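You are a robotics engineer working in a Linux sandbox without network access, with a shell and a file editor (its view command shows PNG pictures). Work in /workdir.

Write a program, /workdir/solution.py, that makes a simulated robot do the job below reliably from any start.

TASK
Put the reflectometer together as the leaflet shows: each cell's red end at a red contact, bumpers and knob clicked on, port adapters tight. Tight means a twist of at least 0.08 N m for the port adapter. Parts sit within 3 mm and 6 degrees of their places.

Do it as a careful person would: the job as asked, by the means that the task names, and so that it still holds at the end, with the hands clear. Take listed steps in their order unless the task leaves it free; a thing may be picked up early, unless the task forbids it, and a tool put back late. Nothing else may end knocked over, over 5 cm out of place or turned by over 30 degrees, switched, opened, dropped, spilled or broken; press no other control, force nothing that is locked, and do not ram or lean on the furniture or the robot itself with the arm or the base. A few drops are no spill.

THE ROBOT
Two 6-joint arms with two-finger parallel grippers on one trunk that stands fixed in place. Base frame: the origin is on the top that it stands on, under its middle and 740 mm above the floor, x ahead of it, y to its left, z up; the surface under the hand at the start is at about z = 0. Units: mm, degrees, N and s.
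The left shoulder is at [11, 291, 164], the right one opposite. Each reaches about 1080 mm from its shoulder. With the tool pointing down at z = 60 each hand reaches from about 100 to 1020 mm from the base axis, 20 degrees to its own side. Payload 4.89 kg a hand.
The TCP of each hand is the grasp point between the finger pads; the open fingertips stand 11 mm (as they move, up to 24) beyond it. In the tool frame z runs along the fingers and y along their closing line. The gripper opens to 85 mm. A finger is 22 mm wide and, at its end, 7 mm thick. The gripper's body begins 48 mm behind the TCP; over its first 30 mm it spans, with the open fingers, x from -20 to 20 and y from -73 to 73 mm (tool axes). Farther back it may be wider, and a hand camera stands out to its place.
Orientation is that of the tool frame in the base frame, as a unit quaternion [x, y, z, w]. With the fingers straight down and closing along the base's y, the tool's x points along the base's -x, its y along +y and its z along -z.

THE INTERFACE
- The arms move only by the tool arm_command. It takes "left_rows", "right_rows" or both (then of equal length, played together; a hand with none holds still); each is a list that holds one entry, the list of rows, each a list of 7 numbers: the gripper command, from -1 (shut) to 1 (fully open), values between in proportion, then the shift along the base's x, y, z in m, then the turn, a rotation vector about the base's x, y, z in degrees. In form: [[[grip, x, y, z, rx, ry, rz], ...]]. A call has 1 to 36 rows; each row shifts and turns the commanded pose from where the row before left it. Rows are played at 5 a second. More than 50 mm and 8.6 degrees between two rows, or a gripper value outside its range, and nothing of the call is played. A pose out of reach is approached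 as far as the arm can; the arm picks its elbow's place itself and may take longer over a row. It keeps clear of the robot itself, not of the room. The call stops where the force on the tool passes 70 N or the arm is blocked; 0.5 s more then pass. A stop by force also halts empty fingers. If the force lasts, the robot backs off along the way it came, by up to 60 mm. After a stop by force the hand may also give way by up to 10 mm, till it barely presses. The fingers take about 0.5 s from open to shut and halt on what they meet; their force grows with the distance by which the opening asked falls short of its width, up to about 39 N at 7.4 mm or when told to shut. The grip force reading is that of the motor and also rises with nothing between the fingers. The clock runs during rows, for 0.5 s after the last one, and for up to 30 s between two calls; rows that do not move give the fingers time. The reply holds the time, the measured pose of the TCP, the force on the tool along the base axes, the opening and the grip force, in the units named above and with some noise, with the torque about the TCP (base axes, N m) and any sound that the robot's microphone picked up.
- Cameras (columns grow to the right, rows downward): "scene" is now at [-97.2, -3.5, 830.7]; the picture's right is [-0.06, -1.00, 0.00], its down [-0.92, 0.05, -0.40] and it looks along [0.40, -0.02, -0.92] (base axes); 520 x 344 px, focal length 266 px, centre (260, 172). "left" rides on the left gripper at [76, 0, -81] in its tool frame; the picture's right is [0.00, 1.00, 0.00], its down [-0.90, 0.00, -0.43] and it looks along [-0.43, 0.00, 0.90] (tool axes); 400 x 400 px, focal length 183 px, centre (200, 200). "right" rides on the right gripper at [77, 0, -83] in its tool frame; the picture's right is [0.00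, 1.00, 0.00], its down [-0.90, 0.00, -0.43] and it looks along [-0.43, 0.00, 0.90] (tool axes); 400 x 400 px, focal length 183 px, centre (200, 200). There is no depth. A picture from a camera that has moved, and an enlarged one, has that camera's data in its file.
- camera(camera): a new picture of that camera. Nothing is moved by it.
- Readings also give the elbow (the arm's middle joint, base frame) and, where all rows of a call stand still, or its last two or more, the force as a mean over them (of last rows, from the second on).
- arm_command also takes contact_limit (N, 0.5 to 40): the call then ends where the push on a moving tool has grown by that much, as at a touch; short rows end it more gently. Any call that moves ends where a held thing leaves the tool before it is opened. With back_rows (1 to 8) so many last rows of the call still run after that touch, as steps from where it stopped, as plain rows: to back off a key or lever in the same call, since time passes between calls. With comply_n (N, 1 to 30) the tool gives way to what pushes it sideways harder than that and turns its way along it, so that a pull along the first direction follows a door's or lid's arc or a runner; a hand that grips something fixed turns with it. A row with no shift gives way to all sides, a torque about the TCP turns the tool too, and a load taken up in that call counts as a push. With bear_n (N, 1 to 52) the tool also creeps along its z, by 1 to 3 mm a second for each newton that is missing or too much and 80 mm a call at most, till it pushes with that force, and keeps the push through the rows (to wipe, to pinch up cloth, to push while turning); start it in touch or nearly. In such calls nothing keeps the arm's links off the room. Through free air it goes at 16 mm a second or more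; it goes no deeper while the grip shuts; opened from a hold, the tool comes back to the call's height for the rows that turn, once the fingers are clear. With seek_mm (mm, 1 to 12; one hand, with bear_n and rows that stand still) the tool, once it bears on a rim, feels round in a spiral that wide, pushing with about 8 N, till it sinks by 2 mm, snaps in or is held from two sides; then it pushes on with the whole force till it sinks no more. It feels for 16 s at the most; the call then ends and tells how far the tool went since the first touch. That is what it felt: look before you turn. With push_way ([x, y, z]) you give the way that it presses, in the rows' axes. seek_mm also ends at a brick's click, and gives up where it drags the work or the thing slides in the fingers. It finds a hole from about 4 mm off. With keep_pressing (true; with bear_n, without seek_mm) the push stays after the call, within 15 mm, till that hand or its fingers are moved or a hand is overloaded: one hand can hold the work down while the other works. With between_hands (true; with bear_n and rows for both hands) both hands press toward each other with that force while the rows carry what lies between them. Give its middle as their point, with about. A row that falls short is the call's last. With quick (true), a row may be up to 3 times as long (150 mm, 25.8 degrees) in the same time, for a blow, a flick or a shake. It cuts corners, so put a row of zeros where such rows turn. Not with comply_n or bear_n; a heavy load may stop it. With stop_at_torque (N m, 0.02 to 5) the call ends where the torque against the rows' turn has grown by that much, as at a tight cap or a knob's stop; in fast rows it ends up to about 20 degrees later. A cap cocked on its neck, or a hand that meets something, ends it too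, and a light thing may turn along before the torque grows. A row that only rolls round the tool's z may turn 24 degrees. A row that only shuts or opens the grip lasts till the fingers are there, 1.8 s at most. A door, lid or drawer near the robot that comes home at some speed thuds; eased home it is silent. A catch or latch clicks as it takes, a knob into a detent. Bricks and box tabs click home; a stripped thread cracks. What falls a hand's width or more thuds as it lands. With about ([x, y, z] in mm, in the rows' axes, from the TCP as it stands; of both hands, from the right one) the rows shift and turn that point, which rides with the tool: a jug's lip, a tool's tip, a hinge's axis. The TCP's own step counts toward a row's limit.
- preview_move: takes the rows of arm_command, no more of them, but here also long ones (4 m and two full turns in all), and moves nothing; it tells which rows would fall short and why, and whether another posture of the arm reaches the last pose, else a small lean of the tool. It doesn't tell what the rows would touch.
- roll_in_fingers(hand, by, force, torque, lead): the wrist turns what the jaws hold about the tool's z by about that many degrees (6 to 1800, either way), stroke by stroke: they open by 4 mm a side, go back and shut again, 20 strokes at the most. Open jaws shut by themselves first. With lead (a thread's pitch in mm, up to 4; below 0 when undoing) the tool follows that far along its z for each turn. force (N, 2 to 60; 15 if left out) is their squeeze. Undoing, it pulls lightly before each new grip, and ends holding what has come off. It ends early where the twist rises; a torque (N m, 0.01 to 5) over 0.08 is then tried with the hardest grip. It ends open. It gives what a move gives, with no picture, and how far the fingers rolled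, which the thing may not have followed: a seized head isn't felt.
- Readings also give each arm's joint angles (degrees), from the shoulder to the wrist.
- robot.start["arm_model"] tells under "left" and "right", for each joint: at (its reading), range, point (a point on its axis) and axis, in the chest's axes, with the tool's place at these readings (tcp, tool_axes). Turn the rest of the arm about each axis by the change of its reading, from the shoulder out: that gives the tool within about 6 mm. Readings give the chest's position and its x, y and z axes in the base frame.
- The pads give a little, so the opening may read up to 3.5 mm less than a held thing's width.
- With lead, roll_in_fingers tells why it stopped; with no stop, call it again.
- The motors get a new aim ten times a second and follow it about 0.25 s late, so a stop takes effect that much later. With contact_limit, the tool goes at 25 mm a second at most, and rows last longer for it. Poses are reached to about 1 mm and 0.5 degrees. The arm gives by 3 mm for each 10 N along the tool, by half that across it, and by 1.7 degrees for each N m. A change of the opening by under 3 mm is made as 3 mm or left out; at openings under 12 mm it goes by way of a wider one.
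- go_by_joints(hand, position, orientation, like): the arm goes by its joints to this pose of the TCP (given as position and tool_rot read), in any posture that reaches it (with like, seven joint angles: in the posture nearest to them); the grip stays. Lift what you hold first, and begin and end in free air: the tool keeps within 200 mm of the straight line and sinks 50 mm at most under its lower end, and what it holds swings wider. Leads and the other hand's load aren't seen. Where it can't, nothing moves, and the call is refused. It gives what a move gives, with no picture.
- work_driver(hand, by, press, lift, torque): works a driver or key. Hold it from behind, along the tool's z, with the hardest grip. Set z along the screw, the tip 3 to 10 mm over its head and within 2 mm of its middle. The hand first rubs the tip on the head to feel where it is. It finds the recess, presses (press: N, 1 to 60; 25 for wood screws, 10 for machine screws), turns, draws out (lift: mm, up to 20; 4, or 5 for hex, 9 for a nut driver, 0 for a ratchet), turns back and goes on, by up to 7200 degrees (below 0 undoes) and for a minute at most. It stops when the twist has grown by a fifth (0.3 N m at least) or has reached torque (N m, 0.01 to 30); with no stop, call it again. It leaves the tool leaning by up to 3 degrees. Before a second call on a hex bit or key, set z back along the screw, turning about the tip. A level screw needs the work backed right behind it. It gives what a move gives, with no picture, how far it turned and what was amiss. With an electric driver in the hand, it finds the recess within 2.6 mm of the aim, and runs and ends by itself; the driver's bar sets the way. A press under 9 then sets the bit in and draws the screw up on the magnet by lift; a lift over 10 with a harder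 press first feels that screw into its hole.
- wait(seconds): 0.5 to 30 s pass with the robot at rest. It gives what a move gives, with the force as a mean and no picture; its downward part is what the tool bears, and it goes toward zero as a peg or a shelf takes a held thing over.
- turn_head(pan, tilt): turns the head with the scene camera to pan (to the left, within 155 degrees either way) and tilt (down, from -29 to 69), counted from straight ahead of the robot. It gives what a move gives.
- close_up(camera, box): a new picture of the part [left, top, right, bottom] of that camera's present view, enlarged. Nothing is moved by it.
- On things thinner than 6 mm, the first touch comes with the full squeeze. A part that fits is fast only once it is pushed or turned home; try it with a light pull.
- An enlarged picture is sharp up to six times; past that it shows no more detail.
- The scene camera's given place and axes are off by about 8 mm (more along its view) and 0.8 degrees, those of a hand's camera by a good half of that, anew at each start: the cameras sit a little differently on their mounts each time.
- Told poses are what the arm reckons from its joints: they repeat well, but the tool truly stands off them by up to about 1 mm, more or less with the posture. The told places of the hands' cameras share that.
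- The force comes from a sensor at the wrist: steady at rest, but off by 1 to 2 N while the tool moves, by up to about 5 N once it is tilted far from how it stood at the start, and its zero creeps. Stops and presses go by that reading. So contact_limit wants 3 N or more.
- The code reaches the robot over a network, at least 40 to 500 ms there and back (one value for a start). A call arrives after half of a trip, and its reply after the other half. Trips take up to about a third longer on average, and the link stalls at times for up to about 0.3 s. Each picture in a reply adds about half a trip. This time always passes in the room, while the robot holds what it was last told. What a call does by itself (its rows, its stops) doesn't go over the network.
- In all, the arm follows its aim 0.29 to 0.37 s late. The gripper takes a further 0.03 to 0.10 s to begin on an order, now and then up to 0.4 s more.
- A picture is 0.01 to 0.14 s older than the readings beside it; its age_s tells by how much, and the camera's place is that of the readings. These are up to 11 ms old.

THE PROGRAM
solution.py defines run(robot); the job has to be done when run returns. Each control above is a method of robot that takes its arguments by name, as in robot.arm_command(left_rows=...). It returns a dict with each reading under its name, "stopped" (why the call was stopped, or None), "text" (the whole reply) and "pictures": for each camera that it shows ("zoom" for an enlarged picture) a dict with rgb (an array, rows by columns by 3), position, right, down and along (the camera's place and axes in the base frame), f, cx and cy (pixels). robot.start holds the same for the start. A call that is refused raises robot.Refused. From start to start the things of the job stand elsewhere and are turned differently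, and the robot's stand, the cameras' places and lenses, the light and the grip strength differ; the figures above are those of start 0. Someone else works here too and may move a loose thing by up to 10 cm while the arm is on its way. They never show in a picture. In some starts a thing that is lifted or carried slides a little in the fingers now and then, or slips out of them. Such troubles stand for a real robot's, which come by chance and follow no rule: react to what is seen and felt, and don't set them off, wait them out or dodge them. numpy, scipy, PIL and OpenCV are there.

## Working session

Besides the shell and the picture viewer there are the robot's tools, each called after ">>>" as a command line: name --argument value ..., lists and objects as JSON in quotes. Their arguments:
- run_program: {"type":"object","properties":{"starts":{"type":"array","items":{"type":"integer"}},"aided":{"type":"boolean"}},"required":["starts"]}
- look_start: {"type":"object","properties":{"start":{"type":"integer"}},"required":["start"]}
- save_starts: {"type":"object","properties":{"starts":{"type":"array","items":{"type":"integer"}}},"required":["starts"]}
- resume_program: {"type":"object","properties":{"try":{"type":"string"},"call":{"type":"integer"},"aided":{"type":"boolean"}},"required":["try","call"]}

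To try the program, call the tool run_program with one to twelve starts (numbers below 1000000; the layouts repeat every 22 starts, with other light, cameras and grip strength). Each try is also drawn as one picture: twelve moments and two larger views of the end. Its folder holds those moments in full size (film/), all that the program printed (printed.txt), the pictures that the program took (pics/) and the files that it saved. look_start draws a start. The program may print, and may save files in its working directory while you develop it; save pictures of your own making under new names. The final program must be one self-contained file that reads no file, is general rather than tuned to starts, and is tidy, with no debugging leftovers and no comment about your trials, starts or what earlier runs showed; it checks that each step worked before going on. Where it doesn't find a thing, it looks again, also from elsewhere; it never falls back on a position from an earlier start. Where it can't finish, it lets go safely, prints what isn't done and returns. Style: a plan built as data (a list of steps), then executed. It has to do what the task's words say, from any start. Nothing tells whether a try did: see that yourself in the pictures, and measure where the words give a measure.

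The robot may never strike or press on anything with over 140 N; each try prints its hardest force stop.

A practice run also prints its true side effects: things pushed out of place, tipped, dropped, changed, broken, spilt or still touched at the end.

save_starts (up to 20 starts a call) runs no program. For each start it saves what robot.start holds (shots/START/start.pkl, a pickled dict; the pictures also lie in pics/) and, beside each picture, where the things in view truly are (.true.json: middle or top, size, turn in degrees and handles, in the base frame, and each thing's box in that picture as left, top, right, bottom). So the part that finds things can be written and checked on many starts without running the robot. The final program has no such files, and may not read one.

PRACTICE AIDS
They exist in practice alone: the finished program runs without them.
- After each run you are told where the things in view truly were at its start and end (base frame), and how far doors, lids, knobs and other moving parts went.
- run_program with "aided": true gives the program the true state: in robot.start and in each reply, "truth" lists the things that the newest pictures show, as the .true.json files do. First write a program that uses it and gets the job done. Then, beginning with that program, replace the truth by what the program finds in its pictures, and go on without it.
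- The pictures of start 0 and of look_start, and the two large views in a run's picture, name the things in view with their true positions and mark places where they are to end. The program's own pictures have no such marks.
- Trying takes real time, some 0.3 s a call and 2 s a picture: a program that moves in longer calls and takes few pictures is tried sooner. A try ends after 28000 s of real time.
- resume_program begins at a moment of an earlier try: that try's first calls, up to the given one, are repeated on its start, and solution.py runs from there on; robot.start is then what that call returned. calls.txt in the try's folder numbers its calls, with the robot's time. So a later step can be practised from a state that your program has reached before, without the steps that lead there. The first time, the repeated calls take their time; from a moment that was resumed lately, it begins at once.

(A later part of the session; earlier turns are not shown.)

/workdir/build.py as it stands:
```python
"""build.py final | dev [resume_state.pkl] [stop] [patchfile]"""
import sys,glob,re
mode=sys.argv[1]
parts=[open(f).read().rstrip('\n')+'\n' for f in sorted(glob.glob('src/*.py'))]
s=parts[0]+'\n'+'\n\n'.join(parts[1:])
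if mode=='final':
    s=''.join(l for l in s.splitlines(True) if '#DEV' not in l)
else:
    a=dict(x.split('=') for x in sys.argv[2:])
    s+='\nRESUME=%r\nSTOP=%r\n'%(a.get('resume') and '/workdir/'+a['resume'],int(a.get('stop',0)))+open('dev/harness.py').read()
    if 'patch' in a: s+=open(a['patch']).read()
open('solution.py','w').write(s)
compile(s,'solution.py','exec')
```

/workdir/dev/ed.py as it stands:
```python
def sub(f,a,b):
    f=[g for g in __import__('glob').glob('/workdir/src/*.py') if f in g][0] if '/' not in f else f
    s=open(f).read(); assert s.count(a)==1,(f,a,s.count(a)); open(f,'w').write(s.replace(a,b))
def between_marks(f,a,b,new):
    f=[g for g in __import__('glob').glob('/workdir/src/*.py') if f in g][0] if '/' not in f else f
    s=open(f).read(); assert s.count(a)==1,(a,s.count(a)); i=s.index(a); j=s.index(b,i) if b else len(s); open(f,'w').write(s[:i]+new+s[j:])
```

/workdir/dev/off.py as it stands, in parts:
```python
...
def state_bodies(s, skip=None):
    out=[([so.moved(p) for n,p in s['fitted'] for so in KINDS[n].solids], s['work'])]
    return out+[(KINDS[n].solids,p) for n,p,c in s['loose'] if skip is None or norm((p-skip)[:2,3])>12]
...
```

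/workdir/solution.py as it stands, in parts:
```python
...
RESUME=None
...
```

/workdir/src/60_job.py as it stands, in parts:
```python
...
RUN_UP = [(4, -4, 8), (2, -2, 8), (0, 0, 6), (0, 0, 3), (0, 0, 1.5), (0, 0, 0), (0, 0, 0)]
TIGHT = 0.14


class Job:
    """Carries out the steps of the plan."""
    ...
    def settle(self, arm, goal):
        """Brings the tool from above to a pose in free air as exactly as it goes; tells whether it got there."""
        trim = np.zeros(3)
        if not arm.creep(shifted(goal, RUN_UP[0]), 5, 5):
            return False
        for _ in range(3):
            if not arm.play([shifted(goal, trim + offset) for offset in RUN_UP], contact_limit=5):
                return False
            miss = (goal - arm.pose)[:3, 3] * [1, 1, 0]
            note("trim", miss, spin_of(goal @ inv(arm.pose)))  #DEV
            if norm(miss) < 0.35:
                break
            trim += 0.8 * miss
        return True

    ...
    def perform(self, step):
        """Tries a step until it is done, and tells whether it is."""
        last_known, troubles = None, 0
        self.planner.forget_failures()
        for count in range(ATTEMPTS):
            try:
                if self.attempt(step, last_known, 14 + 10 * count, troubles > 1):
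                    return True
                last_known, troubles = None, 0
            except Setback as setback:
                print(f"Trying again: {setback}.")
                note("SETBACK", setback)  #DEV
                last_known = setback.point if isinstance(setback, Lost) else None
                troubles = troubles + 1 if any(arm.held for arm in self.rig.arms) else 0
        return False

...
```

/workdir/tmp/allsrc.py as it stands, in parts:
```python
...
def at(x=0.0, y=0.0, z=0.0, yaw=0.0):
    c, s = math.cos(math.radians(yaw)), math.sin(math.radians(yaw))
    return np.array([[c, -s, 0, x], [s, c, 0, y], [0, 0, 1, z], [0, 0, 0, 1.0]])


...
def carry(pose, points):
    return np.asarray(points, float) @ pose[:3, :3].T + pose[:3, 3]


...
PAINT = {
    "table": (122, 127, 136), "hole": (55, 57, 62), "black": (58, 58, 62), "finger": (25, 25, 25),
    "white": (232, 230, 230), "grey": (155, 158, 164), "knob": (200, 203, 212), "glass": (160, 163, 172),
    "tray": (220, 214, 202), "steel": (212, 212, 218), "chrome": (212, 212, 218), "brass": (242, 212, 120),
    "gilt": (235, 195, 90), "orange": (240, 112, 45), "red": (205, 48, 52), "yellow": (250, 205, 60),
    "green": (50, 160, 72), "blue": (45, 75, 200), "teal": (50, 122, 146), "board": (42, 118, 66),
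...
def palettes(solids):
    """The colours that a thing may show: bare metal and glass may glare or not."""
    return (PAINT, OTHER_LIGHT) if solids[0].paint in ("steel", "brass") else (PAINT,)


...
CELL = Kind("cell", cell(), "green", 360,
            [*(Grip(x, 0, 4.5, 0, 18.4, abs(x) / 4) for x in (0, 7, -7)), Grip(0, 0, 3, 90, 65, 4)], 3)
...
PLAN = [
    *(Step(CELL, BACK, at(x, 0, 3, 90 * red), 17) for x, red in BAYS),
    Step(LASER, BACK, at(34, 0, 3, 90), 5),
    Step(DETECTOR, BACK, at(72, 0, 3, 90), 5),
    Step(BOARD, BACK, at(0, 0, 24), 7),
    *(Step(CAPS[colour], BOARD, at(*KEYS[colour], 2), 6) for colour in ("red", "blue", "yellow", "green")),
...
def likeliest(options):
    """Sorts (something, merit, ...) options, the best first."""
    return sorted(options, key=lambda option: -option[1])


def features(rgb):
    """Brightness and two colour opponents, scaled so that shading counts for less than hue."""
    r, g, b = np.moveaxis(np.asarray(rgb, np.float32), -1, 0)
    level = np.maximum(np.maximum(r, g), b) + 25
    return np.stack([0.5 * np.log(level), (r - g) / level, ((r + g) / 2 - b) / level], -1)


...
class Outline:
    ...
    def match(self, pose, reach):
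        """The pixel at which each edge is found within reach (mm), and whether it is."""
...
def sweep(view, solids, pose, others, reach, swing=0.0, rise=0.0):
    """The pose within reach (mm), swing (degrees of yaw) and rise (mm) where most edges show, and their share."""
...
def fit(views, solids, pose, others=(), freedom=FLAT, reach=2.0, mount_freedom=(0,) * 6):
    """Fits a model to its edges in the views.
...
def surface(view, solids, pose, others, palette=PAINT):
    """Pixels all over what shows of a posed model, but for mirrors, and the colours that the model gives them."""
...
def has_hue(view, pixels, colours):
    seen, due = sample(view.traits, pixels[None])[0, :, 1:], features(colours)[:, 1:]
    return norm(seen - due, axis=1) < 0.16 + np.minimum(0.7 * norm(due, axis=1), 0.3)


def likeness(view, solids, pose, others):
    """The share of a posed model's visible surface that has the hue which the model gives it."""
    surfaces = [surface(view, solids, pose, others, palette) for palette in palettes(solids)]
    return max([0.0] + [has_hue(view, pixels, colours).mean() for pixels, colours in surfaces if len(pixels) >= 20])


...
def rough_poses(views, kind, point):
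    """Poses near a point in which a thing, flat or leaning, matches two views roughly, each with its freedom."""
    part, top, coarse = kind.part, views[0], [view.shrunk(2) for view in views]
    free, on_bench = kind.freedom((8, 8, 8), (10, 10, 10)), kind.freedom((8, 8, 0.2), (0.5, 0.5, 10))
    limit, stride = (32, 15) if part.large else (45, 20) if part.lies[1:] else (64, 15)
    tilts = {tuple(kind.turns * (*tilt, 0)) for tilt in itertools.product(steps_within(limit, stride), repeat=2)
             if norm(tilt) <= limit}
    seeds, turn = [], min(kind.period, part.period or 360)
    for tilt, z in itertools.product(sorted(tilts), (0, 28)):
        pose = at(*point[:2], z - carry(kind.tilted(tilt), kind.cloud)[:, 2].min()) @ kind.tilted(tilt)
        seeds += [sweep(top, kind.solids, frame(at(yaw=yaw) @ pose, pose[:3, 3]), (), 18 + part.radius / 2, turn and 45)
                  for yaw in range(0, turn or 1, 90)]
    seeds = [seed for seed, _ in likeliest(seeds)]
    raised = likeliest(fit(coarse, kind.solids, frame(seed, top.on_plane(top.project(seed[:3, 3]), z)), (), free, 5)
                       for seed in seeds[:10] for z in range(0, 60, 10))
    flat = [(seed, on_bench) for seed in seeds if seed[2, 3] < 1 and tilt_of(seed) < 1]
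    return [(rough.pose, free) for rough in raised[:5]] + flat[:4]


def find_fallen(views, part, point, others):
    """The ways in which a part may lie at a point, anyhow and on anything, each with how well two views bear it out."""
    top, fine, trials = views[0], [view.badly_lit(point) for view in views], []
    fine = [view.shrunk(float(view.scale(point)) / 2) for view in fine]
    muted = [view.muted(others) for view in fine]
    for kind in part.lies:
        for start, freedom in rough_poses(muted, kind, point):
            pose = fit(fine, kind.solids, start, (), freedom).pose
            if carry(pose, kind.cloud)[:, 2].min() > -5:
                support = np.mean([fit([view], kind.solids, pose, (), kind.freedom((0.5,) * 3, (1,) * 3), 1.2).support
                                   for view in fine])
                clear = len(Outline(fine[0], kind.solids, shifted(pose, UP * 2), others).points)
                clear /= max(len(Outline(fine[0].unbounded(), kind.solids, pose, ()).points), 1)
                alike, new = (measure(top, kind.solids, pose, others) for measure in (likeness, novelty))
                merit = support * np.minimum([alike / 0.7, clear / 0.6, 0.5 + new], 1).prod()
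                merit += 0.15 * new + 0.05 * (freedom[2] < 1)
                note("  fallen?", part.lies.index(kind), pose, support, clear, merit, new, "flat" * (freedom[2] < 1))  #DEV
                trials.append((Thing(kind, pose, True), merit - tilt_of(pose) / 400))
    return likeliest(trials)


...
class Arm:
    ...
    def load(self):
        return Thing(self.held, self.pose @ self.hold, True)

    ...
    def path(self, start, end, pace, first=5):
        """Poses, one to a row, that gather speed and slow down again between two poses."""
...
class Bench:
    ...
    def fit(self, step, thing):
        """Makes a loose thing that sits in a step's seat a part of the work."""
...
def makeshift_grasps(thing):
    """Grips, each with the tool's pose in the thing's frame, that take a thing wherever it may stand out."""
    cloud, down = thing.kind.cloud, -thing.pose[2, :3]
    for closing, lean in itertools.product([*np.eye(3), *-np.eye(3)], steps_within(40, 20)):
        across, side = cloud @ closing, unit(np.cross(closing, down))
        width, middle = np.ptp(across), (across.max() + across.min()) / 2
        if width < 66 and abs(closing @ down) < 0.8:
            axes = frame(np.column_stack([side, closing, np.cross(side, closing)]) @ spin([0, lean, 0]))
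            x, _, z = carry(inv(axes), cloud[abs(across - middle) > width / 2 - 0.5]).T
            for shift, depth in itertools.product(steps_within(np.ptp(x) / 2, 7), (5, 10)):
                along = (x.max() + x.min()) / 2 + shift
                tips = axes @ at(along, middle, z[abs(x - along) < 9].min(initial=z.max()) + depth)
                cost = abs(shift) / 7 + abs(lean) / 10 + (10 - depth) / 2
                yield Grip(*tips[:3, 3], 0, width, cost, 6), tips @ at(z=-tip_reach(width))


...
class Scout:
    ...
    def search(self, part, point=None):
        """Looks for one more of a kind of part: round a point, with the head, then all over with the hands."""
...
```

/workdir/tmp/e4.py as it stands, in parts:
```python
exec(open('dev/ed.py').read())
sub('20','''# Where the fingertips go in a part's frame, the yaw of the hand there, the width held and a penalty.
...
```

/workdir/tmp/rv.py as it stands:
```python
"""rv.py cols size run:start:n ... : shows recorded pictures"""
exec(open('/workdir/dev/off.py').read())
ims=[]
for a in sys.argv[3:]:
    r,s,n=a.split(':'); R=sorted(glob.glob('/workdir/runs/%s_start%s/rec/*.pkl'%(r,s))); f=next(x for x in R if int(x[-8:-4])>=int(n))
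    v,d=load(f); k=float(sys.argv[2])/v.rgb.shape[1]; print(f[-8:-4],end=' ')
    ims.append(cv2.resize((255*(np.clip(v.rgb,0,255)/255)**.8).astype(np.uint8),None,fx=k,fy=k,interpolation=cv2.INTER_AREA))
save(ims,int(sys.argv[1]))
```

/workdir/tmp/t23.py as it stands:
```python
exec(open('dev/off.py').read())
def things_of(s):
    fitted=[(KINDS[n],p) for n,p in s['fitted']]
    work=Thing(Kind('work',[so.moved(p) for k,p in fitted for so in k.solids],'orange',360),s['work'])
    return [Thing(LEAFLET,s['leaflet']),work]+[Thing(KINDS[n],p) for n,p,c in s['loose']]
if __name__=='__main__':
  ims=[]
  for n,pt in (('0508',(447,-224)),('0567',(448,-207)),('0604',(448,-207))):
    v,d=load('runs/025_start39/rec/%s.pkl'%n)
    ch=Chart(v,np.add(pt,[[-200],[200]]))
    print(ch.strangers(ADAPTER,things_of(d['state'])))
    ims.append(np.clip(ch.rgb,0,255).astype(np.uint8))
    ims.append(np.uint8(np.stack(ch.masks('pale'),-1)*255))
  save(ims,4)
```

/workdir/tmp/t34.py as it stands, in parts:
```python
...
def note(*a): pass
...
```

```bash
cd /workdir && cat > tmp/e5.py <<'EOF'
exec(open('dev/ed.py').read())
sub('55','''z[abs(x - along) < 9].min(initial=z.max()) + depth)
                cost = abs(shift) / 7 + abs(lean) / 10 + (10 - depth) / 2
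''','''z[abs(x - along) < 6].min(initial=z.max()) + depth)
                cost = abs(shift) / 7 + (10 - depth) / 2 + 20 * (1 - axes[:3, 2] @ down) + 8 * (axes[2, 2] > -0.5)
''')
EOF
python3 tmp/e5.py; python3 tmp/t34.py; grep -n "DROPPED" -B1 runs/029_start20/log.txt | tail -3; head -3 runs/029_start20/calls.txt; sed -n 98,104p runs/029_start20/calls.txt
```

```text
029_start20 105 cell 0 <214.30 29.90 10.15 y89.33 t14.16> 0.94
  6.7s 31.8 right [25.02  0.    8.84  0.   18.37  6.71  6.  ] False lean 20 in part 34 clear 2.5
  5.6s 11.8 right [25.02  0.    8.84  0.   18.37  6.71  6.  ] False lean 20 in part 34 clear 2.5
   clearing 1 ('4.2', '<130.00 -140.00 0.00 y80.00 t0.00>', '<136.68 -102.14 28.63 y80.00 t145.84>')
029_start9 284 laser module 0 <307.61 -26.44 23.51 y93.92 t46.58> 0.81
  0.1s 12.1 right [ 0.  0.  7.  0. 26.  0.  9.] True lean 47 in part 0 clear 1.1
  6.5s 1.5 right [-21.97   0.    10.83   0.    26.2    2.     6.  ] False lean 0 in part 47 clear 6.8
   clearing 1 ('2.5', '<430.00 -20.00 0.00 y100.00 t0.00>', '<436.79 -58.48 27.02 y100.00 t133.43>')
029_start19 405 display module 0 <222.87 80.56 22.11 y-10.20 t53.53> 0.83
  8.1s 35.4 left [  9.16 -24.92   5.52   0.    11.05  15.39   6.  ] False lean 41 in part 90 clear 6.2
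  7.9s 15.4 left [  9.16 -24.92   5.52   0.    11.05  15.39   6.  ] False lean 41 in part 90 clear 6.2
   clearing 2 ('4.4', '<170.00 -120.00 26.75 y-86.14 t42.00>', '<140.72 -137.03 64.68 y-59.82 t132.00>')
029_start15 338 blue key cap 0 <153.57 24.06 24.07 y2.22 t41.08> 0.86
  2.8s 63.2 right [ 0.  0.  6.  0. 14.  0.  9.] False lean 24 in part 55 clear 0.8
  2.9s 58.2 left [ 5.64 -4.28  9.5   0.   19.   18.93  6.  ] False lean 60 in part 90 clear 0.2
   clearing 3 ('5.8', '<330.00 220.00 10.02 y-11.67 t42.00>', '<323.17 209.31 32.33 y113.94 t132.00>')
029_start4 146 cell 0 <182.16 36.21 22.33 y-95.22 t47.53> 0.92
  0.2s 11.9 left [ 0.   0.   4.5  0.  18.4  0.   9. ] True lean 48 in part 0 clear 3.9
  3.5s 0.0 right [-20.73   0.     8.3    0.    18.37   2.     6.  ] False lean 1 in part 48 clear 15.9
   clearing 1 ('4.4', '<130.00 -140.00 0.00 y-100.00 t0.00>', '<136.66 -102.22 24.45 y80.00 t132.48>')
191-    #99 t246/264 r 5  [203.8, 13.7, 86.9] F [-0.6, 0.2, 0.9] Tz 0.00 o 26.90 0.10  
192:DROPPED cell <-19.20 6.66 0.00 y90.00 t0.00>
1 9.0 s arm_command
2 11.5 s arm_command
3 19.9 s arm_command
98 243.9 s arm_command
99 245.9 s arm_command
100 246.5 s preview_move
101 249.2 s arm_command
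102 249.6 s close_up
103 250.6 s preview_move
104 253.2 s arm_command
```

```bash
cd /workdir && cat > tmp/after.py <<'EOF'

_choose = Job.choose
def choose(self, step, last):
    if not hasattr(self, "begun"):
        self.begun = True
        d = pickle.load(open(RESUME, "rb")); last = carry(d["tool"], [30, 0, 200])
    return _choose(self, step, last)
Job.choose = choose
EOF
cat > after <<'EOF'
#!/bin/bash
# after RUN REC : build for resuming right after a drop
n=$(python3 -c "import pickle;print(len(pickle.load(open('runs/$1/rec/%04d.pkl'%$2,'rb'))['state']['fitted']))")
python3 build.py dev resume=runs/$1/rec/$(printf %04d $2).pkl stop=$n patch=tmp/after.py; echo stop $n
EOF
chmod +x after; ./after 029_start19 361
```

```text
stop 11
```

>>> resume_program --try "029_start19" --call 361

```text
start 19: the program ran to its end; ended at 1036 s after 72 calls; force stops 0; side effects: none; picture: runs/030_start19/film.png
truly, at the start (base frame, mm): back shell middle [233.0, 18.0, 22.0], turned 169.0 degrees; banded cell middle [255.0, -258.0, 15.0], turned -90.0 degrees; banded cell middle [172.0, -230.0, 9.0], turned 1.0 degrees; banded cell middle [255.0, -334.0, 15.0], turned -90.0 degrees; laser module middle [322.0, -425.0, 9.0], turned -102.0 degrees; detector module middle [284.0, -122.0, 9.0], turned 29.0 degrees; keypad board middle [451.0, 262.0, 25.0], turned 29.0 degrees; display module middle [368.0, -317.0, 6.0], turned 118.0 degrees; green key cap middle [553.0, -470.0, 10.0], turned -141.0 degrees; yellow key cap middle [451.0, -471.0, 10.0], turned -34.0 degrees; blue key cap middle [511.0, -401.0, 10.0], turned -114.0 degrees; red key cap middle [397.0, -402.0, 10.0], turned 78.0 degrees; front shell middle [161.0, 248.0, 14.0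], turned 86.0 degrees; jog knob middle [482.0, -563.0, 7.0], turned 161.0 degrees; port adapter middle [380.0, -159.0, 10.0], turned -134.0 degrees; port adapter middle [460.0, -254.0, 10.0], turned 105.0 degrees
truly, at the end (base frame, mm): back shell middle [233.0, 17.0, 22.0], turned 169.0 degrees; keypad board middle [233.0, 16.0, 37.0], turned 170.0 degrees; display module middle [265.0, 15.0, 31.0], turned 170.0 degrees; front shell middle [161.0, 248.0, 14.0], turned 86.0 degrees; jog knob middle [482.0, -563.0, 7.0], turned 161.0 degrees; corner bumper middle [410.0, -35.0, 8.0], turned -99.0 degrees; corner bumper middle [334.0, -194.0, 8.0], turned -107.0 degrees; corner bumper middle [424.0, -180.0, 8.0], turned 17.0 degrees
Trying again: the display module does not lie as it seemed to.
The reflectometer is together.
```

```bash
cd /workdir && grep -v "^    #\|fallen?\|shown\|candidate" runs/030_start19/log.txt | cut -c1-170; ./after 029_start20 102
```

```text
spots [219.74 71.37 32.20] [158.54 21.91 33.64] [226.61 99.56 12.00] [206.67 37.01 33.74]
examined display module 0 <221.19 79.79 21.85 y-10.17 t53.85> 0.78
examined display module 0 <184.29 24.93 44.81 y78.85 t12.06> 0.08
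examined display module 0 <221.21 79.90 22.19 y-10.42 t53.77> 0.83
examined display module 0 <247.32 23.08 38.07 y79.31 t44.18> -0.04
pick display module <221.21 79.90 22.19 y-10.42 t53.77> right grip(14.0227,-23.0012,y0,w11.05) lie 0 False 35.40 [44.85 338.33 63.37 119.30 0.49 0.34] room 74.98
sighted display module <221.22 79.96 22.10 y-10.42 t53.77> 0.88 off [0.01 0.06 -0.09]
pick display module <221.22 79.96 22.10 y-10.42 t53.77> right grip(14.0219,-23.0012,y0,w11.05) lie 0 False 35.62 [44.86 338.39 63.29 119.29 0.49 0.34] room 74.95
again display module <221.25 79.93 21.92 y-10.23 t53.65> 0.70 off [0.03 -0.03 -0.18]
set down at <230.00 -140.00 18.76 y19.98 t42.00>
in hand display module 0.57 68 [0.25 -0.51 0.00] [-0.01 0.18 0.48]
slid? 0.60 68 [0.47 -0.52 -0.07] [-0.03 0.05 0.46]
SETBACK the display module does not lie as it seemed to
spots [232.91 -146.98 0.00] [64.50 -263.50 12.00] [265.70 -22.33 33.38] [76.00 -239.50 12.00] [207.38 -19.24 42.88]
examined display module 0 <232.86 -146.88 0.00 y19.45 t0.02> 1.15
pick display module <232.86 -146.88 0.00 y19.45 t0.00> right grip(0,0,y0,w56) lie 0 True 2.51 [33.14 294.17 24.08 -13.69 0.00 0.00] room 113.98
sighted display module <232.90 -147.23 0.00 y19.45 t0.00> 0.97 off [0.04 -0.35 0.00]
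pick display module <232.90 -147.23 0.00 y19.45 t0.00> right grip(0,0,y0,w56) lie 0 True 1.97 [33.08 293.87 24.08 -13.63 0.00 0.00] room 113.98
again display module <232.95 -147.28 -0.07 y19.44 t0.00> 0.86 off [0.06 -0.05 -0.07]
work <232.37 16.75 -0.25 y169.29 t0.03> 0.63 929
in hand display module 0.71 130 [-0.13 -0.20 -0.14] [0.02 -0.12 0.15]
trim [0.21 0.03 0.00] [-0.07 0.12 -0.20]
proud 0.39 [-0.11 0.07]
in hand display module 0.72 115 [0.29 -0.07 0.15] [-0.03 0.11 -0.04]
misfit [0.38 0.24 0.24]
work <231.96 16.89 -0.34 y169.38 t0.05> 0.68 1184
inspect display module <-0.31 -0.12 -0.01 y0.11 t0.13> 0.83 likeness 1.00
=== step 12 front shell call 70 cpu 140.42
stop 3
```

>>> resume_program --try "029_start20" --call 102

```text
start 20: the program ran to its end; ended at 574 s after 135 calls; force stops 0; side effects: none; picture: runs/031_start20/film.png
truly, at the start (base frame, mm): back shell middle [231.0, 13.0, 22.0], turned -5.0 degrees; banded cell middle [207.0, -112.0, 9.0], turned 73.0 degrees; banded cell middle [265.0, -233.0, 15.0], turned 175.0 degrees; banded cell middle [124.0, -130.0, 9.0], turned 8.0 degrees; laser module middle [532.0, -305.0, 9.0], turned 111.0 degrees; detector module middle [501.0, -421.0, 9.0], turned 146.0 degrees; keypad board middle [411.0, 337.0, 29.0], turned 81.0 degrees; display module middle [435.0, -143.0, 6.0], turned 174.0 degrees; blue key cap middle [439.0, -78.0, 10.0], turned 164.0 degrees; red key cap middle [220.0, -377.0, 10.0], turned 15.0 degrees; front shell middle [227.0, 282.0, 14.0], turned -104.0 degrees; jog knob middle [356.0, -345.0, 7.0], turned 173.0 degrees; port adapter middle [452.0, -230.0, 10.0], turned 67.0 degrees; port adapter middle [381.0, -206.0, 10.0], turned 118.0 degrees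; corner bumper middle [387.0, 76.0, 8.0], turned 126.0 degrees; corner bumper middle [419.0, 130.0, 8.0], turned 67.0 degrees
truly, at the end (base frame, mm): back shell middle [230.0, 13.0, 22.0], turned -5.0 degrees; banded cell middle [165.0, 19.0, 12.0], turned -5.0 degrees; banded cell middle [228.0, 14.0, 12.0], turned -5.0 degrees; banded cell middle [197.0, 16.0, 12.0], turned 175.0 degrees; laser module middle [532.0, -305.0, 9.0], turned 111.0 degrees; detector module middle [501.0, -421.0, 9.0], turned 146.0 degrees; keypad board middle [411.0, 337.0, 29.0], turned 81.0 degrees; display module middle [435.0, -143.0, 6.0], turned 174.0 degrees; front shell middle [227.0, 282.0, 14.0], turned -104.0 degrees; jog knob middle [356.0, -345.0, 7.0], turned 173.0 degrees; corner bumper middle [387.0, 76.0, 8.0], turned 126.0 degrees; corner bumper middle [419.0, 130.0, 8.0], turned 67.0 degrees; corner bumper middle [399.0, -12.0, 8.0], turned -159.0 degrees; corner bumper middle [449.0, -18.0, 8.0], turned -79.0 degrees
Trying again: the right arm did not get where it was sent.
Trying again: the cell does not lie as it seemed to.
The reflectometer is together.
```

```bash
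cd /workdir && grep -v "fallen?\|shown\|candidate\|preview" runs/031_start20/log.txt | cut -c1-190 | sed -n 1,75p
```

```text
spots [216.37 23.00 12.00] [172.72 11.67 25.43]
    #6 t256/304 r 8  [227.7, 91.1, 121.8] F [-1.1, -0.3, 1.0] Tz 0.01 o 85.00 0.00  
    #8 t259/308 r 6  [216.8, 22.9, 121.8] F [-0.8, 0.2, 0.7] Tz -0.01 o 85.00 0.00  
examined cell 0 <213.30 17.16 7.18 y-92.31 t14.75> 0.63
    #11 t269/325 r 6  [184.1, 79.9, 121.7] F [-0.5, -0.5, 0.7] Tz 0.00 o 85.00 0.00  
    #13 t272/329 r 6  [173.2, 11.9, 121.6] F [-0.2, 0.4, 0.6] Tz 0.00 o 85.00 0.10  
examined cell 0 <195.61 16.69 3.44 y-94.70 t1.35> 0.46
pick cell <213.30 17.16 7.18 y-92.31 t14.75> right grip(0.2,-6.95547,y0,w64.6) lie 0 False 56.23 [39.91 414.88 33.36 -38.55 -0.09 0.41] room 117.84
    #16 t291/358 r 16  [255.7, 37.8, 83.9] F [-1.5, -1.0, 0.9] Tz -0.12 o 71.40 0.10  
sighted cell <214.30 17.78 7.94 y-90.72 t15.38> 0.75 off [1.00 0.61 0.76]
pick cell <214.30 17.78 7.94 y-90.72 t15.38> right grip(-28.8521,0,y0,w18.373) lie 0 False 36.12 [55.59 470.73 45.67 33.69 -0.00 0.00] room 111.90
    #19 t303/374 r 17  [215.0, 44.4, 84.0] F [-0.5, -0.3, 1.0] Tz 0.00 o 24.60 0.10  
again cell <214.28 17.56 6.60 y-90.62 t15.06> 0.72 off [-0.02 -0.22 -1.35]
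    #21 t305/377 r 3 {'contact_limit': 5} [215.2, 43.7, 71.9] F [-0.9, 0.4, 1.0] Tz 0.02 o 24.20 0.10  
    #22 t308/381 r 10 {'contact_limit': 4} [215.1, 44.1, 45.4] F [-1.2, -0.7, 3.7] Tz 0.02 o 24.60 0.20  
    #23 t309/383 r 1  [215.0, 44.2, 45.4] F [-1.8, -0.4, 4.5] Tz -0.01 o 18.30 32.60  
set down at <130.00 -140.00 0.00 y-100.00 t0.00>
    #25 t316/401 r 14  [136.7, -104.7, 88.2] F [-1.4, 1.0, 0.7] Tz 0.05 o 18.30 33.00  
in hand cell 0.64 88 [0.42 0.10 -0.09] [0.02 0.10 -0.35]
    #27 t320/408 r 11 {'contact_limit': 5} [136.8, -104.5, 36.2] F [-1.2, 0.3, 0.8] Tz 0.04 o 18.30 32.50  
    #28 t323/412 r 7 {'contact_limit': 3} [136.8, -104.8, 31.1] F [-0.9, 0.8, 1.7] Tz 0.04 o 18.30 32.90 stopped in row 7 (right hand): the force on the tool changed by as much as was asked;
    #29 t324/414 r 1  [136.9, -104.8, 31.0] F [-0.7, 0.6, 1.0] Tz 0.03 o 26.50 0.00  
    #30 t326/416 r 6  [138.5, -90.5, 84.0] F [-0.8, 0.0, 0.8] Tz 0.01 o 26.50 0.20  
pick cell <130.73 -140.38 0.66 y-99.76 t0.32> right grip(0,0,y0,w18.4) lie 0 True 2.85 [48.36 254.79 29.07 31.88 0.00 -0.00] room 88.19
    #32 t330/420 r 7  [142.3, -72.0, 83.9] F [-1.0, -0.5, 0.5] Tz 0.01 o 26.50 0.20  
sighted cell <130.82 -139.85 -0.57 y-99.43 t1.81> 0.66 off [0.09 0.54 -1.23]
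pick cell <130.82 -139.85 -0.57 y-99.43 t1.81> right grip(0,0,y0,w18.4) lie 0 True 2.79 [47.47 246.57 27.83 33.09 0.03 0.01] room 88.66
    #35 t334/425 r 7  [130.0, -142.0, 84.1] F [-0.4, 0.1, 1.2] Tz 0.00 o 26.50 0.10  
again cell <130.86 -139.55 -1.51 y-99.60 t3.21> 0.43 off [0.05 0.30 -0.95]
    #37 t336/429 r 6 {'contact_limit': 5} [130.4, -140.0, 56.7] F [-1.0, -0.4, 1.3] Tz 0.00 o 26.50 0.00  
    #38 t340/431 r 10 {'contact_limit': 4} [130.2, -139.9, 28.3] F [-0.9, 0.1, 1.3] Tz 0.02 o 26.50 0.10  
    #39 t341/433 r 1  [130.3, -139.9, 28.3] F [-0.8, -0.2, 1.1] Tz 0.02 o 17.90 32.90  
    #41 t349/444 r 33  [228.1, 14.6, 86.2] F [-0.6, -0.2, 0.4] Tz 0.01 o 17.90 32.60  
work <230.66 13.88 -0.31 y-5.11 t0.04> 0.64 1298
in hand cell 0.40 120 [0.75 0.48 0.17] [-0.00 0.77 0.28]
slid? 0.35 111 [-7.89 0.37 -1.74] [-0.00 0.01 0.11]
    #44 t354/452 r 6 {'contact_limit': 5} [231.7, 9.6, 58.4] F [-0.5, -0.5, 0.5] Tz 0.02 o 17.90 33.10  
    #45 t356/456 r 7 {'contact_limit': 5} [228.0, 13.8, 50.5] F [-0.8, 0.0, 0.6] Tz 0.02 o 17.90 32.80  
trim [0.14 -0.35 0.00] [0.12 -0.05 -0.21]
    #46 t359/459 r 7 {'contact_limit': 5} [227.9, 13.1, 50.9] F [-0.3, -0.1, 0.7] Tz 0.03 o 17.90 33.30  
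trim [0.24 0.35 -0.00] [0.12 -0.05 -0.21]
    #47 t361/463 r 7 {'contact_limit': 5} [228.2, 13.2, 50.8] F [-0.6, 0.0, 0.9] Tz 0.02 o 17.90 33.00  
trim [-0.06 0.25 -0.00] [0.12 -0.05 -0.21]
    #48 t363/466 r 21 {'contact_limit': 4} [228.2, 13.2, 47.6] F [-0.2, 0.2, 0.9] Tz 0.01 o 17.90 33.10 stopped in row 6 (right hand): the force on the tool changed by as much as was asked; 
proud 16.44 [0.06 -0.25]
    #49 t366/469 r 6  [228.1, 14.0, 86.2] F [-0.8, -0.3, -0.1] Tz -0.02 o 17.90 32.90  
work <230.67 13.76 -0.06 y-5.14 t0.03> 0.66 1293
in hand cell 0.40 117 [-0.07 -0.11 -0.04] [0.00 -0.31 0.14]
slid? 0.44 114 [1.18 -0.16 -1.44] [0.00 0.51 0.14]
    #52 t370/477 r 6 {'contact_limit': 5} [232.8, 9.2, 59.0] F [-0.8, 0.1, 0.5] Tz 0.02 o 17.90 32.50  
    #53 t372/479 r 7 {'contact_limit': 5} [228.2, 13.3, 50.8] F [-0.6, -0.3, 0.3] Tz 0.02 o 17.90 32.80  
trim [0.05 -0.00 0.00] [-0.21 -0.05 0.38]
    #54 t374/482 r 21 {'contact_limit': 4} [228.3, 13.7, 47.7] F [-0.2, 0.1, 1.1] Tz 0.01 o 17.90 32.60 stopped in row 6 (right hand): the force on the tool changed by as much as was asked; 
proud 16.33 [0.05 0.40]
    #55 t380/490 r 2 {'bear_n': 7, 'seek_mm': 5} [228.0, 15.8, 38.4] F [-0.5, 0.4, 1.6] Tz 0.02 o 17.90 32.80 stopped in row 2 (right hand): it sank and bears again, or is held from two side
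sought 7.03 True [-0.25 2.50]
    #56 t383/495 r 10  [228.6, 13.4, 87.1] F [-1.1, 0.1, 0.4] Tz 0.00 o 17.90 32.60  
work <230.46 13.64 0.04 y-5.08 t0.03> 0.66 1323
in hand cell 0.23 117 [0.71 -0.05 0.11] [0.00 -1.66 -0.23]
slid? 0.35 99 [-7.87 0.13 -8.47] [-0.00 0.57 0.24]
    #59 t388/502 r 6 {'contact_limit': 5} [231.6, 9.2, 59.5] F [-0.6, 0.2, 0.6] Tz 0.02 o 17.90 32.90  
    #60 t390/506 r 7 {'contact_limit': 5} [228.1, 13.3, 51.3] F [-0.7, -0.4, 0.3] Tz 0.01 o 17.90 33.00  
trim [-0.07 -0.13 -0.00] [-0.21 -0.05 0.12]
    #61 t393/509 r 21 {'contact_limit': 4} [228.0, 13.2, 43.1] F [-0.5, 0.4, 1.4] Tz 0.03 o 17.90 32.60 stopped in row 9 (right hand): the force on the tool changed by as much as was asked; 
proud 11.63 [-0.03 0.03]
    #62 t402/525 r 2 {'bear_n': 7, 'seek_mm': 5} [227.7, 14.3, 34.5] F [-0.2, 0.9, 1.5] Tz 0.00 o 17.90 33.00 stopped in row 2 (right hand): it sank and bears again, or is held from two side
sought 3.03 True [-0.33 1.13]
set down at <130.00 -140.00 0.00 y80.00 t0.00>
    #64 t409/538 r 15  [129.4, -141.1, 86.8] F [-0.8, 0.1, 0.1] Tz 0.00 o 17.90 32.80  
in hand cell 0.13 122 [-0.01 0.36 -0.00] [0.00 0.03 -0.22]
slid? 0.56 90 [-2.22 0.37 1.79] [-0.01 -20.53 0.04]
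    #66 t413/545 r 11  [128.5, -145.9, 90.5] F [-0.2, -1.2, -0.2] Tz 0.00 o 17.90 33.60  
    #67 t415/547 r 4  [128.5, -145.9, 90.5] F [-0.4, -1.3, -0.4] Tz -0.01 o 17.90 32.60  
    #68 t416/549 r 4  [128.5, -145.9, 90.5] F [-0.3, -1.2, -0.1] Tz 0.00 o 17.90 32.10  
SETBACK the right arm did not get where it was sent
```

```bash
cd /workdir && grep "fallen?" runs/031_start20/log.txt | head -9; python3 tmp/rv.py 2 500 031:20:7 031:20:9
```

```text
  fallen? 0 <213.28 17.19 7.17 y-92.27 t14.86> 0.54 0.91 0.66 0.75 
  fallen? 0 <213.30 17.16 7.18 y-92.31 t14.75> 0.55 0.91 0.67 0.75 
  fallen? 0 <210.85 29.85 11.34 y81.64 t14.40> 0.36 0.92 0.47 0.78 
  fallen? 0 <211.07 29.96 11.34 y81.32 t15.00> 0.35 0.92 0.47 0.79 
  fallen? 0 <210.86 29.88 11.61 y81.62 t14.79> 0.37 0.92 0.49 0.79 
  fallen? 0 <185.07 9.94 -0.01 y179.10 t0.02> 0.28 0.45 0.35 0.72 flat
  fallen? 0 <184.36 36.83 0.00 y-0.10 t0.03> 0.23 0.58 0.22 0.71 flat
  fallen? 0 <207.58 28.18 -0.00 y83.29 t0.02> 0.20 0.68 0.38 0.85 flat
  fallen? 0 <207.52 14.72 -0.00 y-94.94 t0.01> 0.30 0.66 0.46 0.70 flat
0007 0009 
```

View /workdir/tmp/m.png

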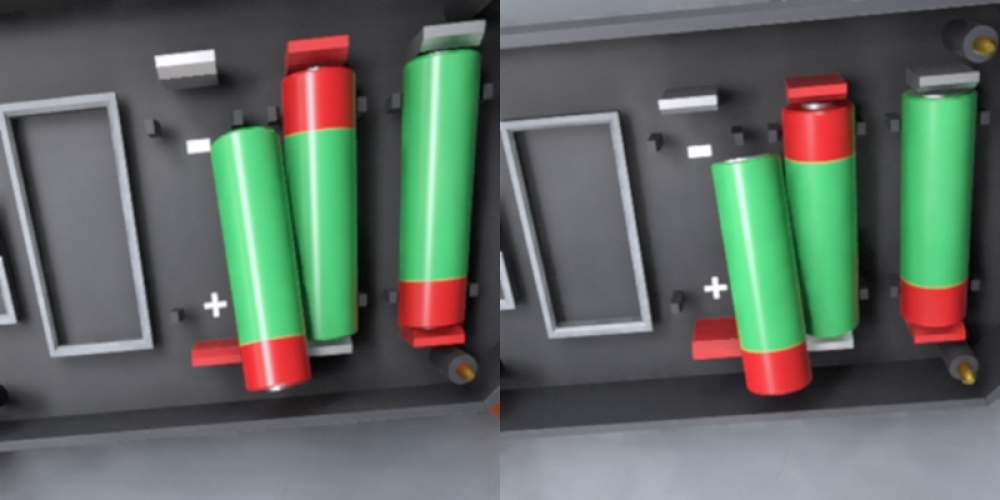

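```bash
cd /workdir && cat > tmp/e6.py <<'EOF'
exec(open('dev/ed.py').read())
sub('30','''    """The share of a posed model's visible surface that has the hue which the model gives it."""
    surfaces = [surface(view, solids, pose, others, palette) for palette in palettes(solids)]
    return max([0.0] + [has_hue(view, pixels, colours).mean() for pixels, colours in surfaces if len(pixels) >= 20])
''','''    """The share of a posed model's visible surface that has the model's hue; red, the mark of a pole, counts most."""
    surfaces = [surface(view, solids, pose, others, palette) for palette in palettes(solids)]
    return max([0.0] + [np.average(has_hue(view, pixels, colours), weights=1 + 5 * (features(colours)[:, 1] > 0.53))
                        for pixels, colours in surfaces if len(pixels) >= 20])
''')
sub('40','''    seeds = [seed for seed, _ in likeliest(seeds)]
''','''    seeds = [(seed, share * min(likeness(top, kind.solids, seed, ()), 0.6)) for seed, share in likeliest(seeds)]
    seeds = [seed for seed, _ in likeliest(seeds)]
''')
sub('40','''            pose = fit(fine, kind.solids, start, (), freedom).pose
''','''            starts = start, sweep(fine[0], kind.solids, start, (), 8, kind.period and 300 / kind.radius)[0]
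            pose = likeliest(fit(fine, kind.solids, each, (), freedom) for each in starts)[0].pose
''')
EOF
python3 tmp/e6.py; python3 tmp/t25.py 030,031 '.' ; python3 tmp/t25.py 025,027,029 'W' | cut -c1-110
```

```text
025s23:45 cell     OK 8s 0 <104 116 3.2 y86 t0> 0.85 1.00 0.99 1.00  next 0 0.44 WAS 0 
025s23:205 red key  OK 8s 0 <520 -255 0.0 y-0 t0> 0.73 0.98 0.93 1.00 flat next 2 0.51 WAS 0 
025s23:347 front sh OK 25s 0 <223 437 -0.0 y-67 t0> 0.73 0.98 0.93 1.00 flat next 0 0.54 WAS 0 
025s27:288 display  OK 23s 0 <174 97 -0.0 y20 t0> 0.94 1.00 1.14 1.00 flat next 0 0.58 WAS 0 
025s28:97 cell     OK 8s 0 <217 -414 -0.0 y-74 t0> 0.97 0.98 1.17 1.00 flat next 0 0.53 WAS 0 
025s28:176 detector OK 23s 2 <321 -525 -0.0 y126 t0> 1.00 1.00 1.20 1.00 flat next 0 1.20 WAS 0 
025s39:82 cell     OK 8s 0 <283 -234 5.8 y-6 t1> 0.71 0.99 0.86 1.00  next 0 0.51 WAS 0 
025s39:101 cell     OK 8s 0 <281 -234 5.6 y-6 t1> 0.73 1.00 0.88 1.00  WAS 0 
025s39:638 port ada -- 12s 1 <508 -107 0.0 y7 t0> 0.24 0.74 0.31 0.35 flat next 3 0.29 WAS 1 
025s46:69 cell     OK 6s 0 <186 -152 -0.0 y-137 t0> 0.88 0.98 1.08 1.00 flat next 0 0.52 WAS 0 
025s48:139 detector OK 19s 0 <311 -254 0.0 y33 t0> 0.99 1.00 1.19 1.00 flat next 2 1.19 WAS 0 
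025s53:135 detector OK 21s 1 <350 -437 -0.0 y-25 t0> 0.85 1.00 1.05 1.00 flat next 2 0.66 WAS 1 
025s53:162 detector OK 19s 2 <371 -340 -1.8 y1 t3> 0.85 1.00 1.00 1.00  next 0 0.98 WAS 2 
025s53:347 blue key OK 6s 0 <152 -489 0.0 y-0 t0> 0.77 1.00 0.97 1.00 flat next 2 0.64 WAS 0 
025s53:436 green ke OK 7s 0 <336 -337 0.0 y-0 t0> 0.78 0.99 0.98 1.00 flat next 2 0.54 WAS 0 
027s42:29 port ada OK 12s 1 <373 -250 -1.4 y-67 t1> 0.66 1.00 0.81 1.00  next 3 0.78 WAS 1 
027s42:69 port ada OK 11s 2 <391 -274 -1.5 y-1 t4> 0.71 1.00 0.86 1.00  next 2 0.82 WAS 2 
027s42:125 port ada OK 12s 0 <370 -248 0.0 y0 t0> 0.75 1.00 0.95 1.00 flat next 3 0.61 WAS 0 
027s42:159 port ada OK 14s 1 <391 -236 -0.0 y49 t0> 0.63 0.97 0.83 1.00 flat next 1 0.66 WAS 1 
027s42:220 red key  OK 7s 1 <249 145 -0.9 y159 t5> 0.92 1.00 1.07 1.00  next 1 0.64 WAS 1 
029s14:49 cell     OK 8s 0 <374 206 18.6 y-17 t36> 0.90 1.00 1.05 1.00  next 0 0.53 WAS 0 
029s14:146 laser mo OK 24s 0 <255 121 20.0 y-8 t23> 0.96 0.66 1.10 0.91  next 2 1.10 WAS 0 
029s14:178 detector OK 19s 2 <180 38 0.0 y-14 t0> 1.00 1.00 1.20 1.00 flat next 0 1.20 WAS 0 
029s14:232 keypad b OK 22s 0 <285 149 26.4 y-100 t8> 0.90 0.86 1.02 0.83  next 0 0.27 WAS 0 
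029s14:375 display  OK 20s 0 <324 182 32.8 y80 t4> 0.98 0.97 1.13 0.96  WAS 0 
029s14:417 front sh OK 24s 0 <294 162 40.2 y-99 t10> 0.82 0.96 0.94 0.79  next 0 0.31 WAS 0 
029s14:500 corner b OK 6s 0 <331 98 40.4 y0 t1> 0.88 1.00 1.03 1.00  next 2 0.77 WAS 0 
029s14:715 port ada OK 17s 0 <264 121 41.6 y-1 t16> 0.81 1.00 0.93 0.84  next 1 0.58 WAS 0 
029s15:47 cell     OK 9s 0 <210 -9 6.2 y-102 t7> 0.86 0.97 1.01 1.00  next 0 0.62 WAS 0 
029s15:88 cell     OK 8s 0 <270 12 3.2 y-176 t1> 0.94 1.00 1.09 1.00  next 0 0.66 WAS 0 
029s15:154 laser mo OK 25s 3 <325 -71 -0.0 y125 t0> 0.83 1.00 1.03 1.00 flat next 3 0.60 WAS 3 
029s15:241 keypad b OK 25s 0 <293 124 16.1 y-159 t18> 0.82 0.99 0.97 1.00  next 0 0.49 WAS 0 
029s15:317 blue key OK 7s 0 <395 -111 -0.0 y0 t0> 0.71 1.00 0.91 1.00 flat next 2 0.51 WAS 0 
029s15:338 blue key OK 10s 0 <154 24 24.1 y2 t41> 0.82 1.00 0.97 1.00  next 1 0.96 WAS 0 
029s15:396 yellow k OK 8s 1 <206 78 -2.6 y116 t4> 0.85 1.00 1.00 1.00  next 1 0.64 WAS 1 
029s15:506 green ke -- 9s 1 <210 16 23.5 y113 t28> 0.39 1.00 0.26 0.12  next 1 0.27 WAS 1 
029s15:524 green ke -- 8s 0 <217 -8 22.6 y-0 t37> 0.53 0.97 0.30 0.05  next 1 0.26 WAS 1 
029s15:587 display  OK 23s 0 <579 -310 -0.0 y42 t0> 0.86 1.00 1.06 1.00 flat next 0 0.56 WAS 0 
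029s15:667 display  -- 3s 0 <35 -18 0.0 y-19 t0> 0.03 0.00 0.05 0.00 flat next 0 0.05 WAS 0 
029s19:49 cell     OK 7s 0 <206 59 17.0 y-104 t28> 0.88 1.00 1.03 1.00  WAS 0 
029s19:95 cell     OK 7s 0 <270 29 11.1 y35 t16> 0.90 1.00 1.05 1.00  next 0 0.37 WAS 0 
029s19:303 green ke OK 9s 1 <241 134 -0.0 y79 t0> 0.81 1.00 1.01 1.00 flat next 1 0.56 WAS 1 
029s19:361 display  -- 13s 0 <-6 -9 -0.0 y90 t0> 0.25 0.43 0.38 1.00 flat next 0 0.32 WAS 0 
029s2:67 cell     OK 10s 0 <178 -147 -0.0 y-138 t0> 0.91 1.01 1.11 1.00 flat next 0 0.53 WAS 0 
029s2:137 laser mo -- 27s 0 <270 -12 0.0 y10 t0> 0.93 0.79 0.53 0.02 flat next 2 0.52 WAS 2 
029s20:105 cell     OK 8s 0 <214 30 10.1 y89 t14> 0.83 1.00 0.97 0.95  next 0 0.28 WAS 0 
029s20:121 cell     OK 7s 0 <214 30 9.9 y89 t14> 0.80 1.00 0.95 0.95  next 0 0.51 WAS 0 
029s4:68 cell     OK 8s 0 <212 29 19.7 y75 t39> 0.83 1.00 0.98 0.99  next 0 0.55 WAS 0 
029s4:87 cell     OK 9s 0 <251 14 -0.0 y-1 t0> 0.98 1.00 1.18 1.00 flat next 0 0.49 WAS 0 
029s4:146 cell     OK 11s 0 <182 36 22.3 y-95 t48> 0.89 1.00 1.04 1.00  next 0 0.47 WAS 0 
029s4:277 red key  OK 10s 0 <195 136 26.2 y-0 t1> 0.67 1.00 0.82 0.98  next 2 0.75 WAS 0 
029s7:145 detector OK 26s 2 <349 184 -0.0 y58 t0> 0.50 1.00 0.70 1.00 flat next 1 0.69 WAS 2 
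029s7:391 front sh OK 30s 0 <269 54 38.3 y-92 t4> 0.83 0.98 0.96 0.85  next 0 0.32 WAS 0 
029s7:562 port ada OK 13s 0 <428 64 -2.9 y0 t3> 0.82 1.00 0.97 1.00  next 2 0.71 WAS 0 
029s7:615 port ada OK 17s 0 <312 -21 39.9 y-0 t0> 0.77 1.00 0.92 0.97  next 2 0.71 WAS 0 
029s9:93 cell     OK 8s 0 <233 -507 0.0 y73 t0> 0.96 0.98 1.16 1.00 flat next 0 0.65 WAS 0 
029s9:130 cell     OK 8s 0 <350 -67 20.2 y17 t39> 0.94 1.00 1.09 0.99  next 0 0.44 WAS 0 
029s9:284 laser mo OK 28s 0 <307 -25 22.4 y94 t49> 0.99 1.00 1.14 1.00  next 2 0.93 WAS 0 
029s9:301 laser mo -- 29s 2 <213 -94 10.8 y94 t9> 0.76 1.00 0.43 0.05  next 0 0.38 WAS 2 multiprocessing.pool.RemoteTraceback: 
"""
Traceback (most recent call last):
  File "/workdir/tmp/t25.py", line 36, in do
    return s+(' WAS'+was.split(name)[1][:3] if was else '')
                     ~~~~~~~~~~~~~~~^^^
IndexError: list index out of range
"""

The above exception was the direct cause of the following exception:

Traceback (most recent call last):
  File "/workdir/tmp/t25.py", line 40, in <module>
    for s in P.imap(do,C): print(s)
             ~~~~~~^^^^^^
IndexError: list index out of range
```

```bash
cd /workdir && python3 tmp/t25.py 031 '.' ; python3 - <<'EOF'
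exec(open('dev/off.py').read())
for c in ('red','orange'):
    for k in (1,.7,.5,.36): print(c,k,features(np.array(PAINT[c])*k))
# likeness of cells in recorded sightings / inspections, right and flipped
import random
out=[]
for r in ['025_start%d'%s for s in (22,23,27,28,39,42,46,48,53)]:
    if not os.path.exists('runs/'+r): continue
    L=open('runs/'+r+'/log.txt').read().splitlines()
    for i,l in enumerate(L):
        m=re.match(r'sighted cell <(\S+) (\S+) (\S+) y(\S+)',l)
        if m:
            n=re.search(r'fit/(\d+)',L[i+1]).group(1); v,d=load('runs/'+r+'/rec/%s.pkl'%n); p=at(*map(float,m.groups()))
            out.append(('s',likeness(v,CELL.solids,p,()),likeness(v,CELL.solids,p@at(yaw=180),()),likeness(v,CELL.solids,p@at(-12,yaw=180),())))
        if l.startswith('inspect cell'):
            n=re.search(r'fit/(\d+)',L[i+1]).group(1); v,d=load('runs/'+r+'/rec/%s.pkl'%n); s=d['state']; p=s['work']@PLAN[len(s['fitted'])-1].seat; o=state_bodies(s,p)
            out.append(('i',likeness(v,CELL.solids,p,o),likeness(v,CELL.solids,p@at(yaw=180),o),0))
for t in 'si':
    a=np.array([x[1:] for x in out if x[0]==t]); print(t,len(a),a.min(0),a.max(0))
EOF
```

```text
031s20:7 cell     OK 8s 0 <214 30 10.6 y89 t14> 0.81 1.00 0.95 0.95  WAS 0 
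031s20:12 cell     OK 8s 0 <213 28 16.7 y89 t12> 0.60 1.00 0.74 0.94  next 0 0.55 WAS 0 
031s20:108 cell     OK 8s 0 <139 -147 -0.0 y-39 t0> 0.96 1.00 1.16 1.00 flat next 0 0.51 WAS 0 
red 1 [2.72 0.68 0.32]
red 0.7 [2.56 0.65 0.31]
red 0.5 [2.42 0.62 0.29]
red 0.36 [2.3  0.57 0.27]
orange 1 [2.79 0.48 0.49]
orange 0.7 [2.63 0.46 0.48]
orange 0.5 [2.49 0.44 0.45]
orange 0.36 [2.36 0.41 0.42]
s 33 [0.97 0.28 0.34] [1.   0.35 0.5 ]
i 26 [0.91 0.24 0.  ] [1.   0.33 0.  ]
```

```bash
cd /workdir && cat > tmp/e7.py <<'EOF'
exec(open('dev/ed.py').read())
sub('60','''TIGHT = 0.14
''','''TIGHT = 0.14
# A picture that shows nothing of use may also end in a numerical error.
MISHAPS = (Setback, ArithmeticError, LookupError, ValueError, cv2.error)
''')
sub('60','''            except Setback as setback:
                print(f"Trying again: {setback}.")
                note("SETBACK", setback)  #DEV
''','''            except MISHAPS as setback:
                print(f"Trying again: {setback}.")
                note("SETBACK", setback if isinstance(setback, Setback) else "CRASH " + __import__("traceback").format_exc())  #DEV
''')
sub('60','''            for _ in range(3):
                with contextlib.suppress(Setback):
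                    if arm.held:''','''            for _ in range(3):
                with contextlib.suppress(*MISHAPS):
                    if arm.held:''')
EOF
python3 tmp/e7.py; rm -rf tmp/src_032; cp -r src tmp/src_032; cat tmp/stress.py > tmp/p.py; echo 'ATTEMPTS=12; SEED=2; CHANCE={None:0.25,"keypad board":0.4,"front shell":0.6,"display module":0.5,"laser module":0.4,"detector module":0.4,"jog knob":0.8,"port adapter":0.6}' >> tmp/p.py; python3 build.py dev patch=tmp/p.py
```

```text
(no output)
```

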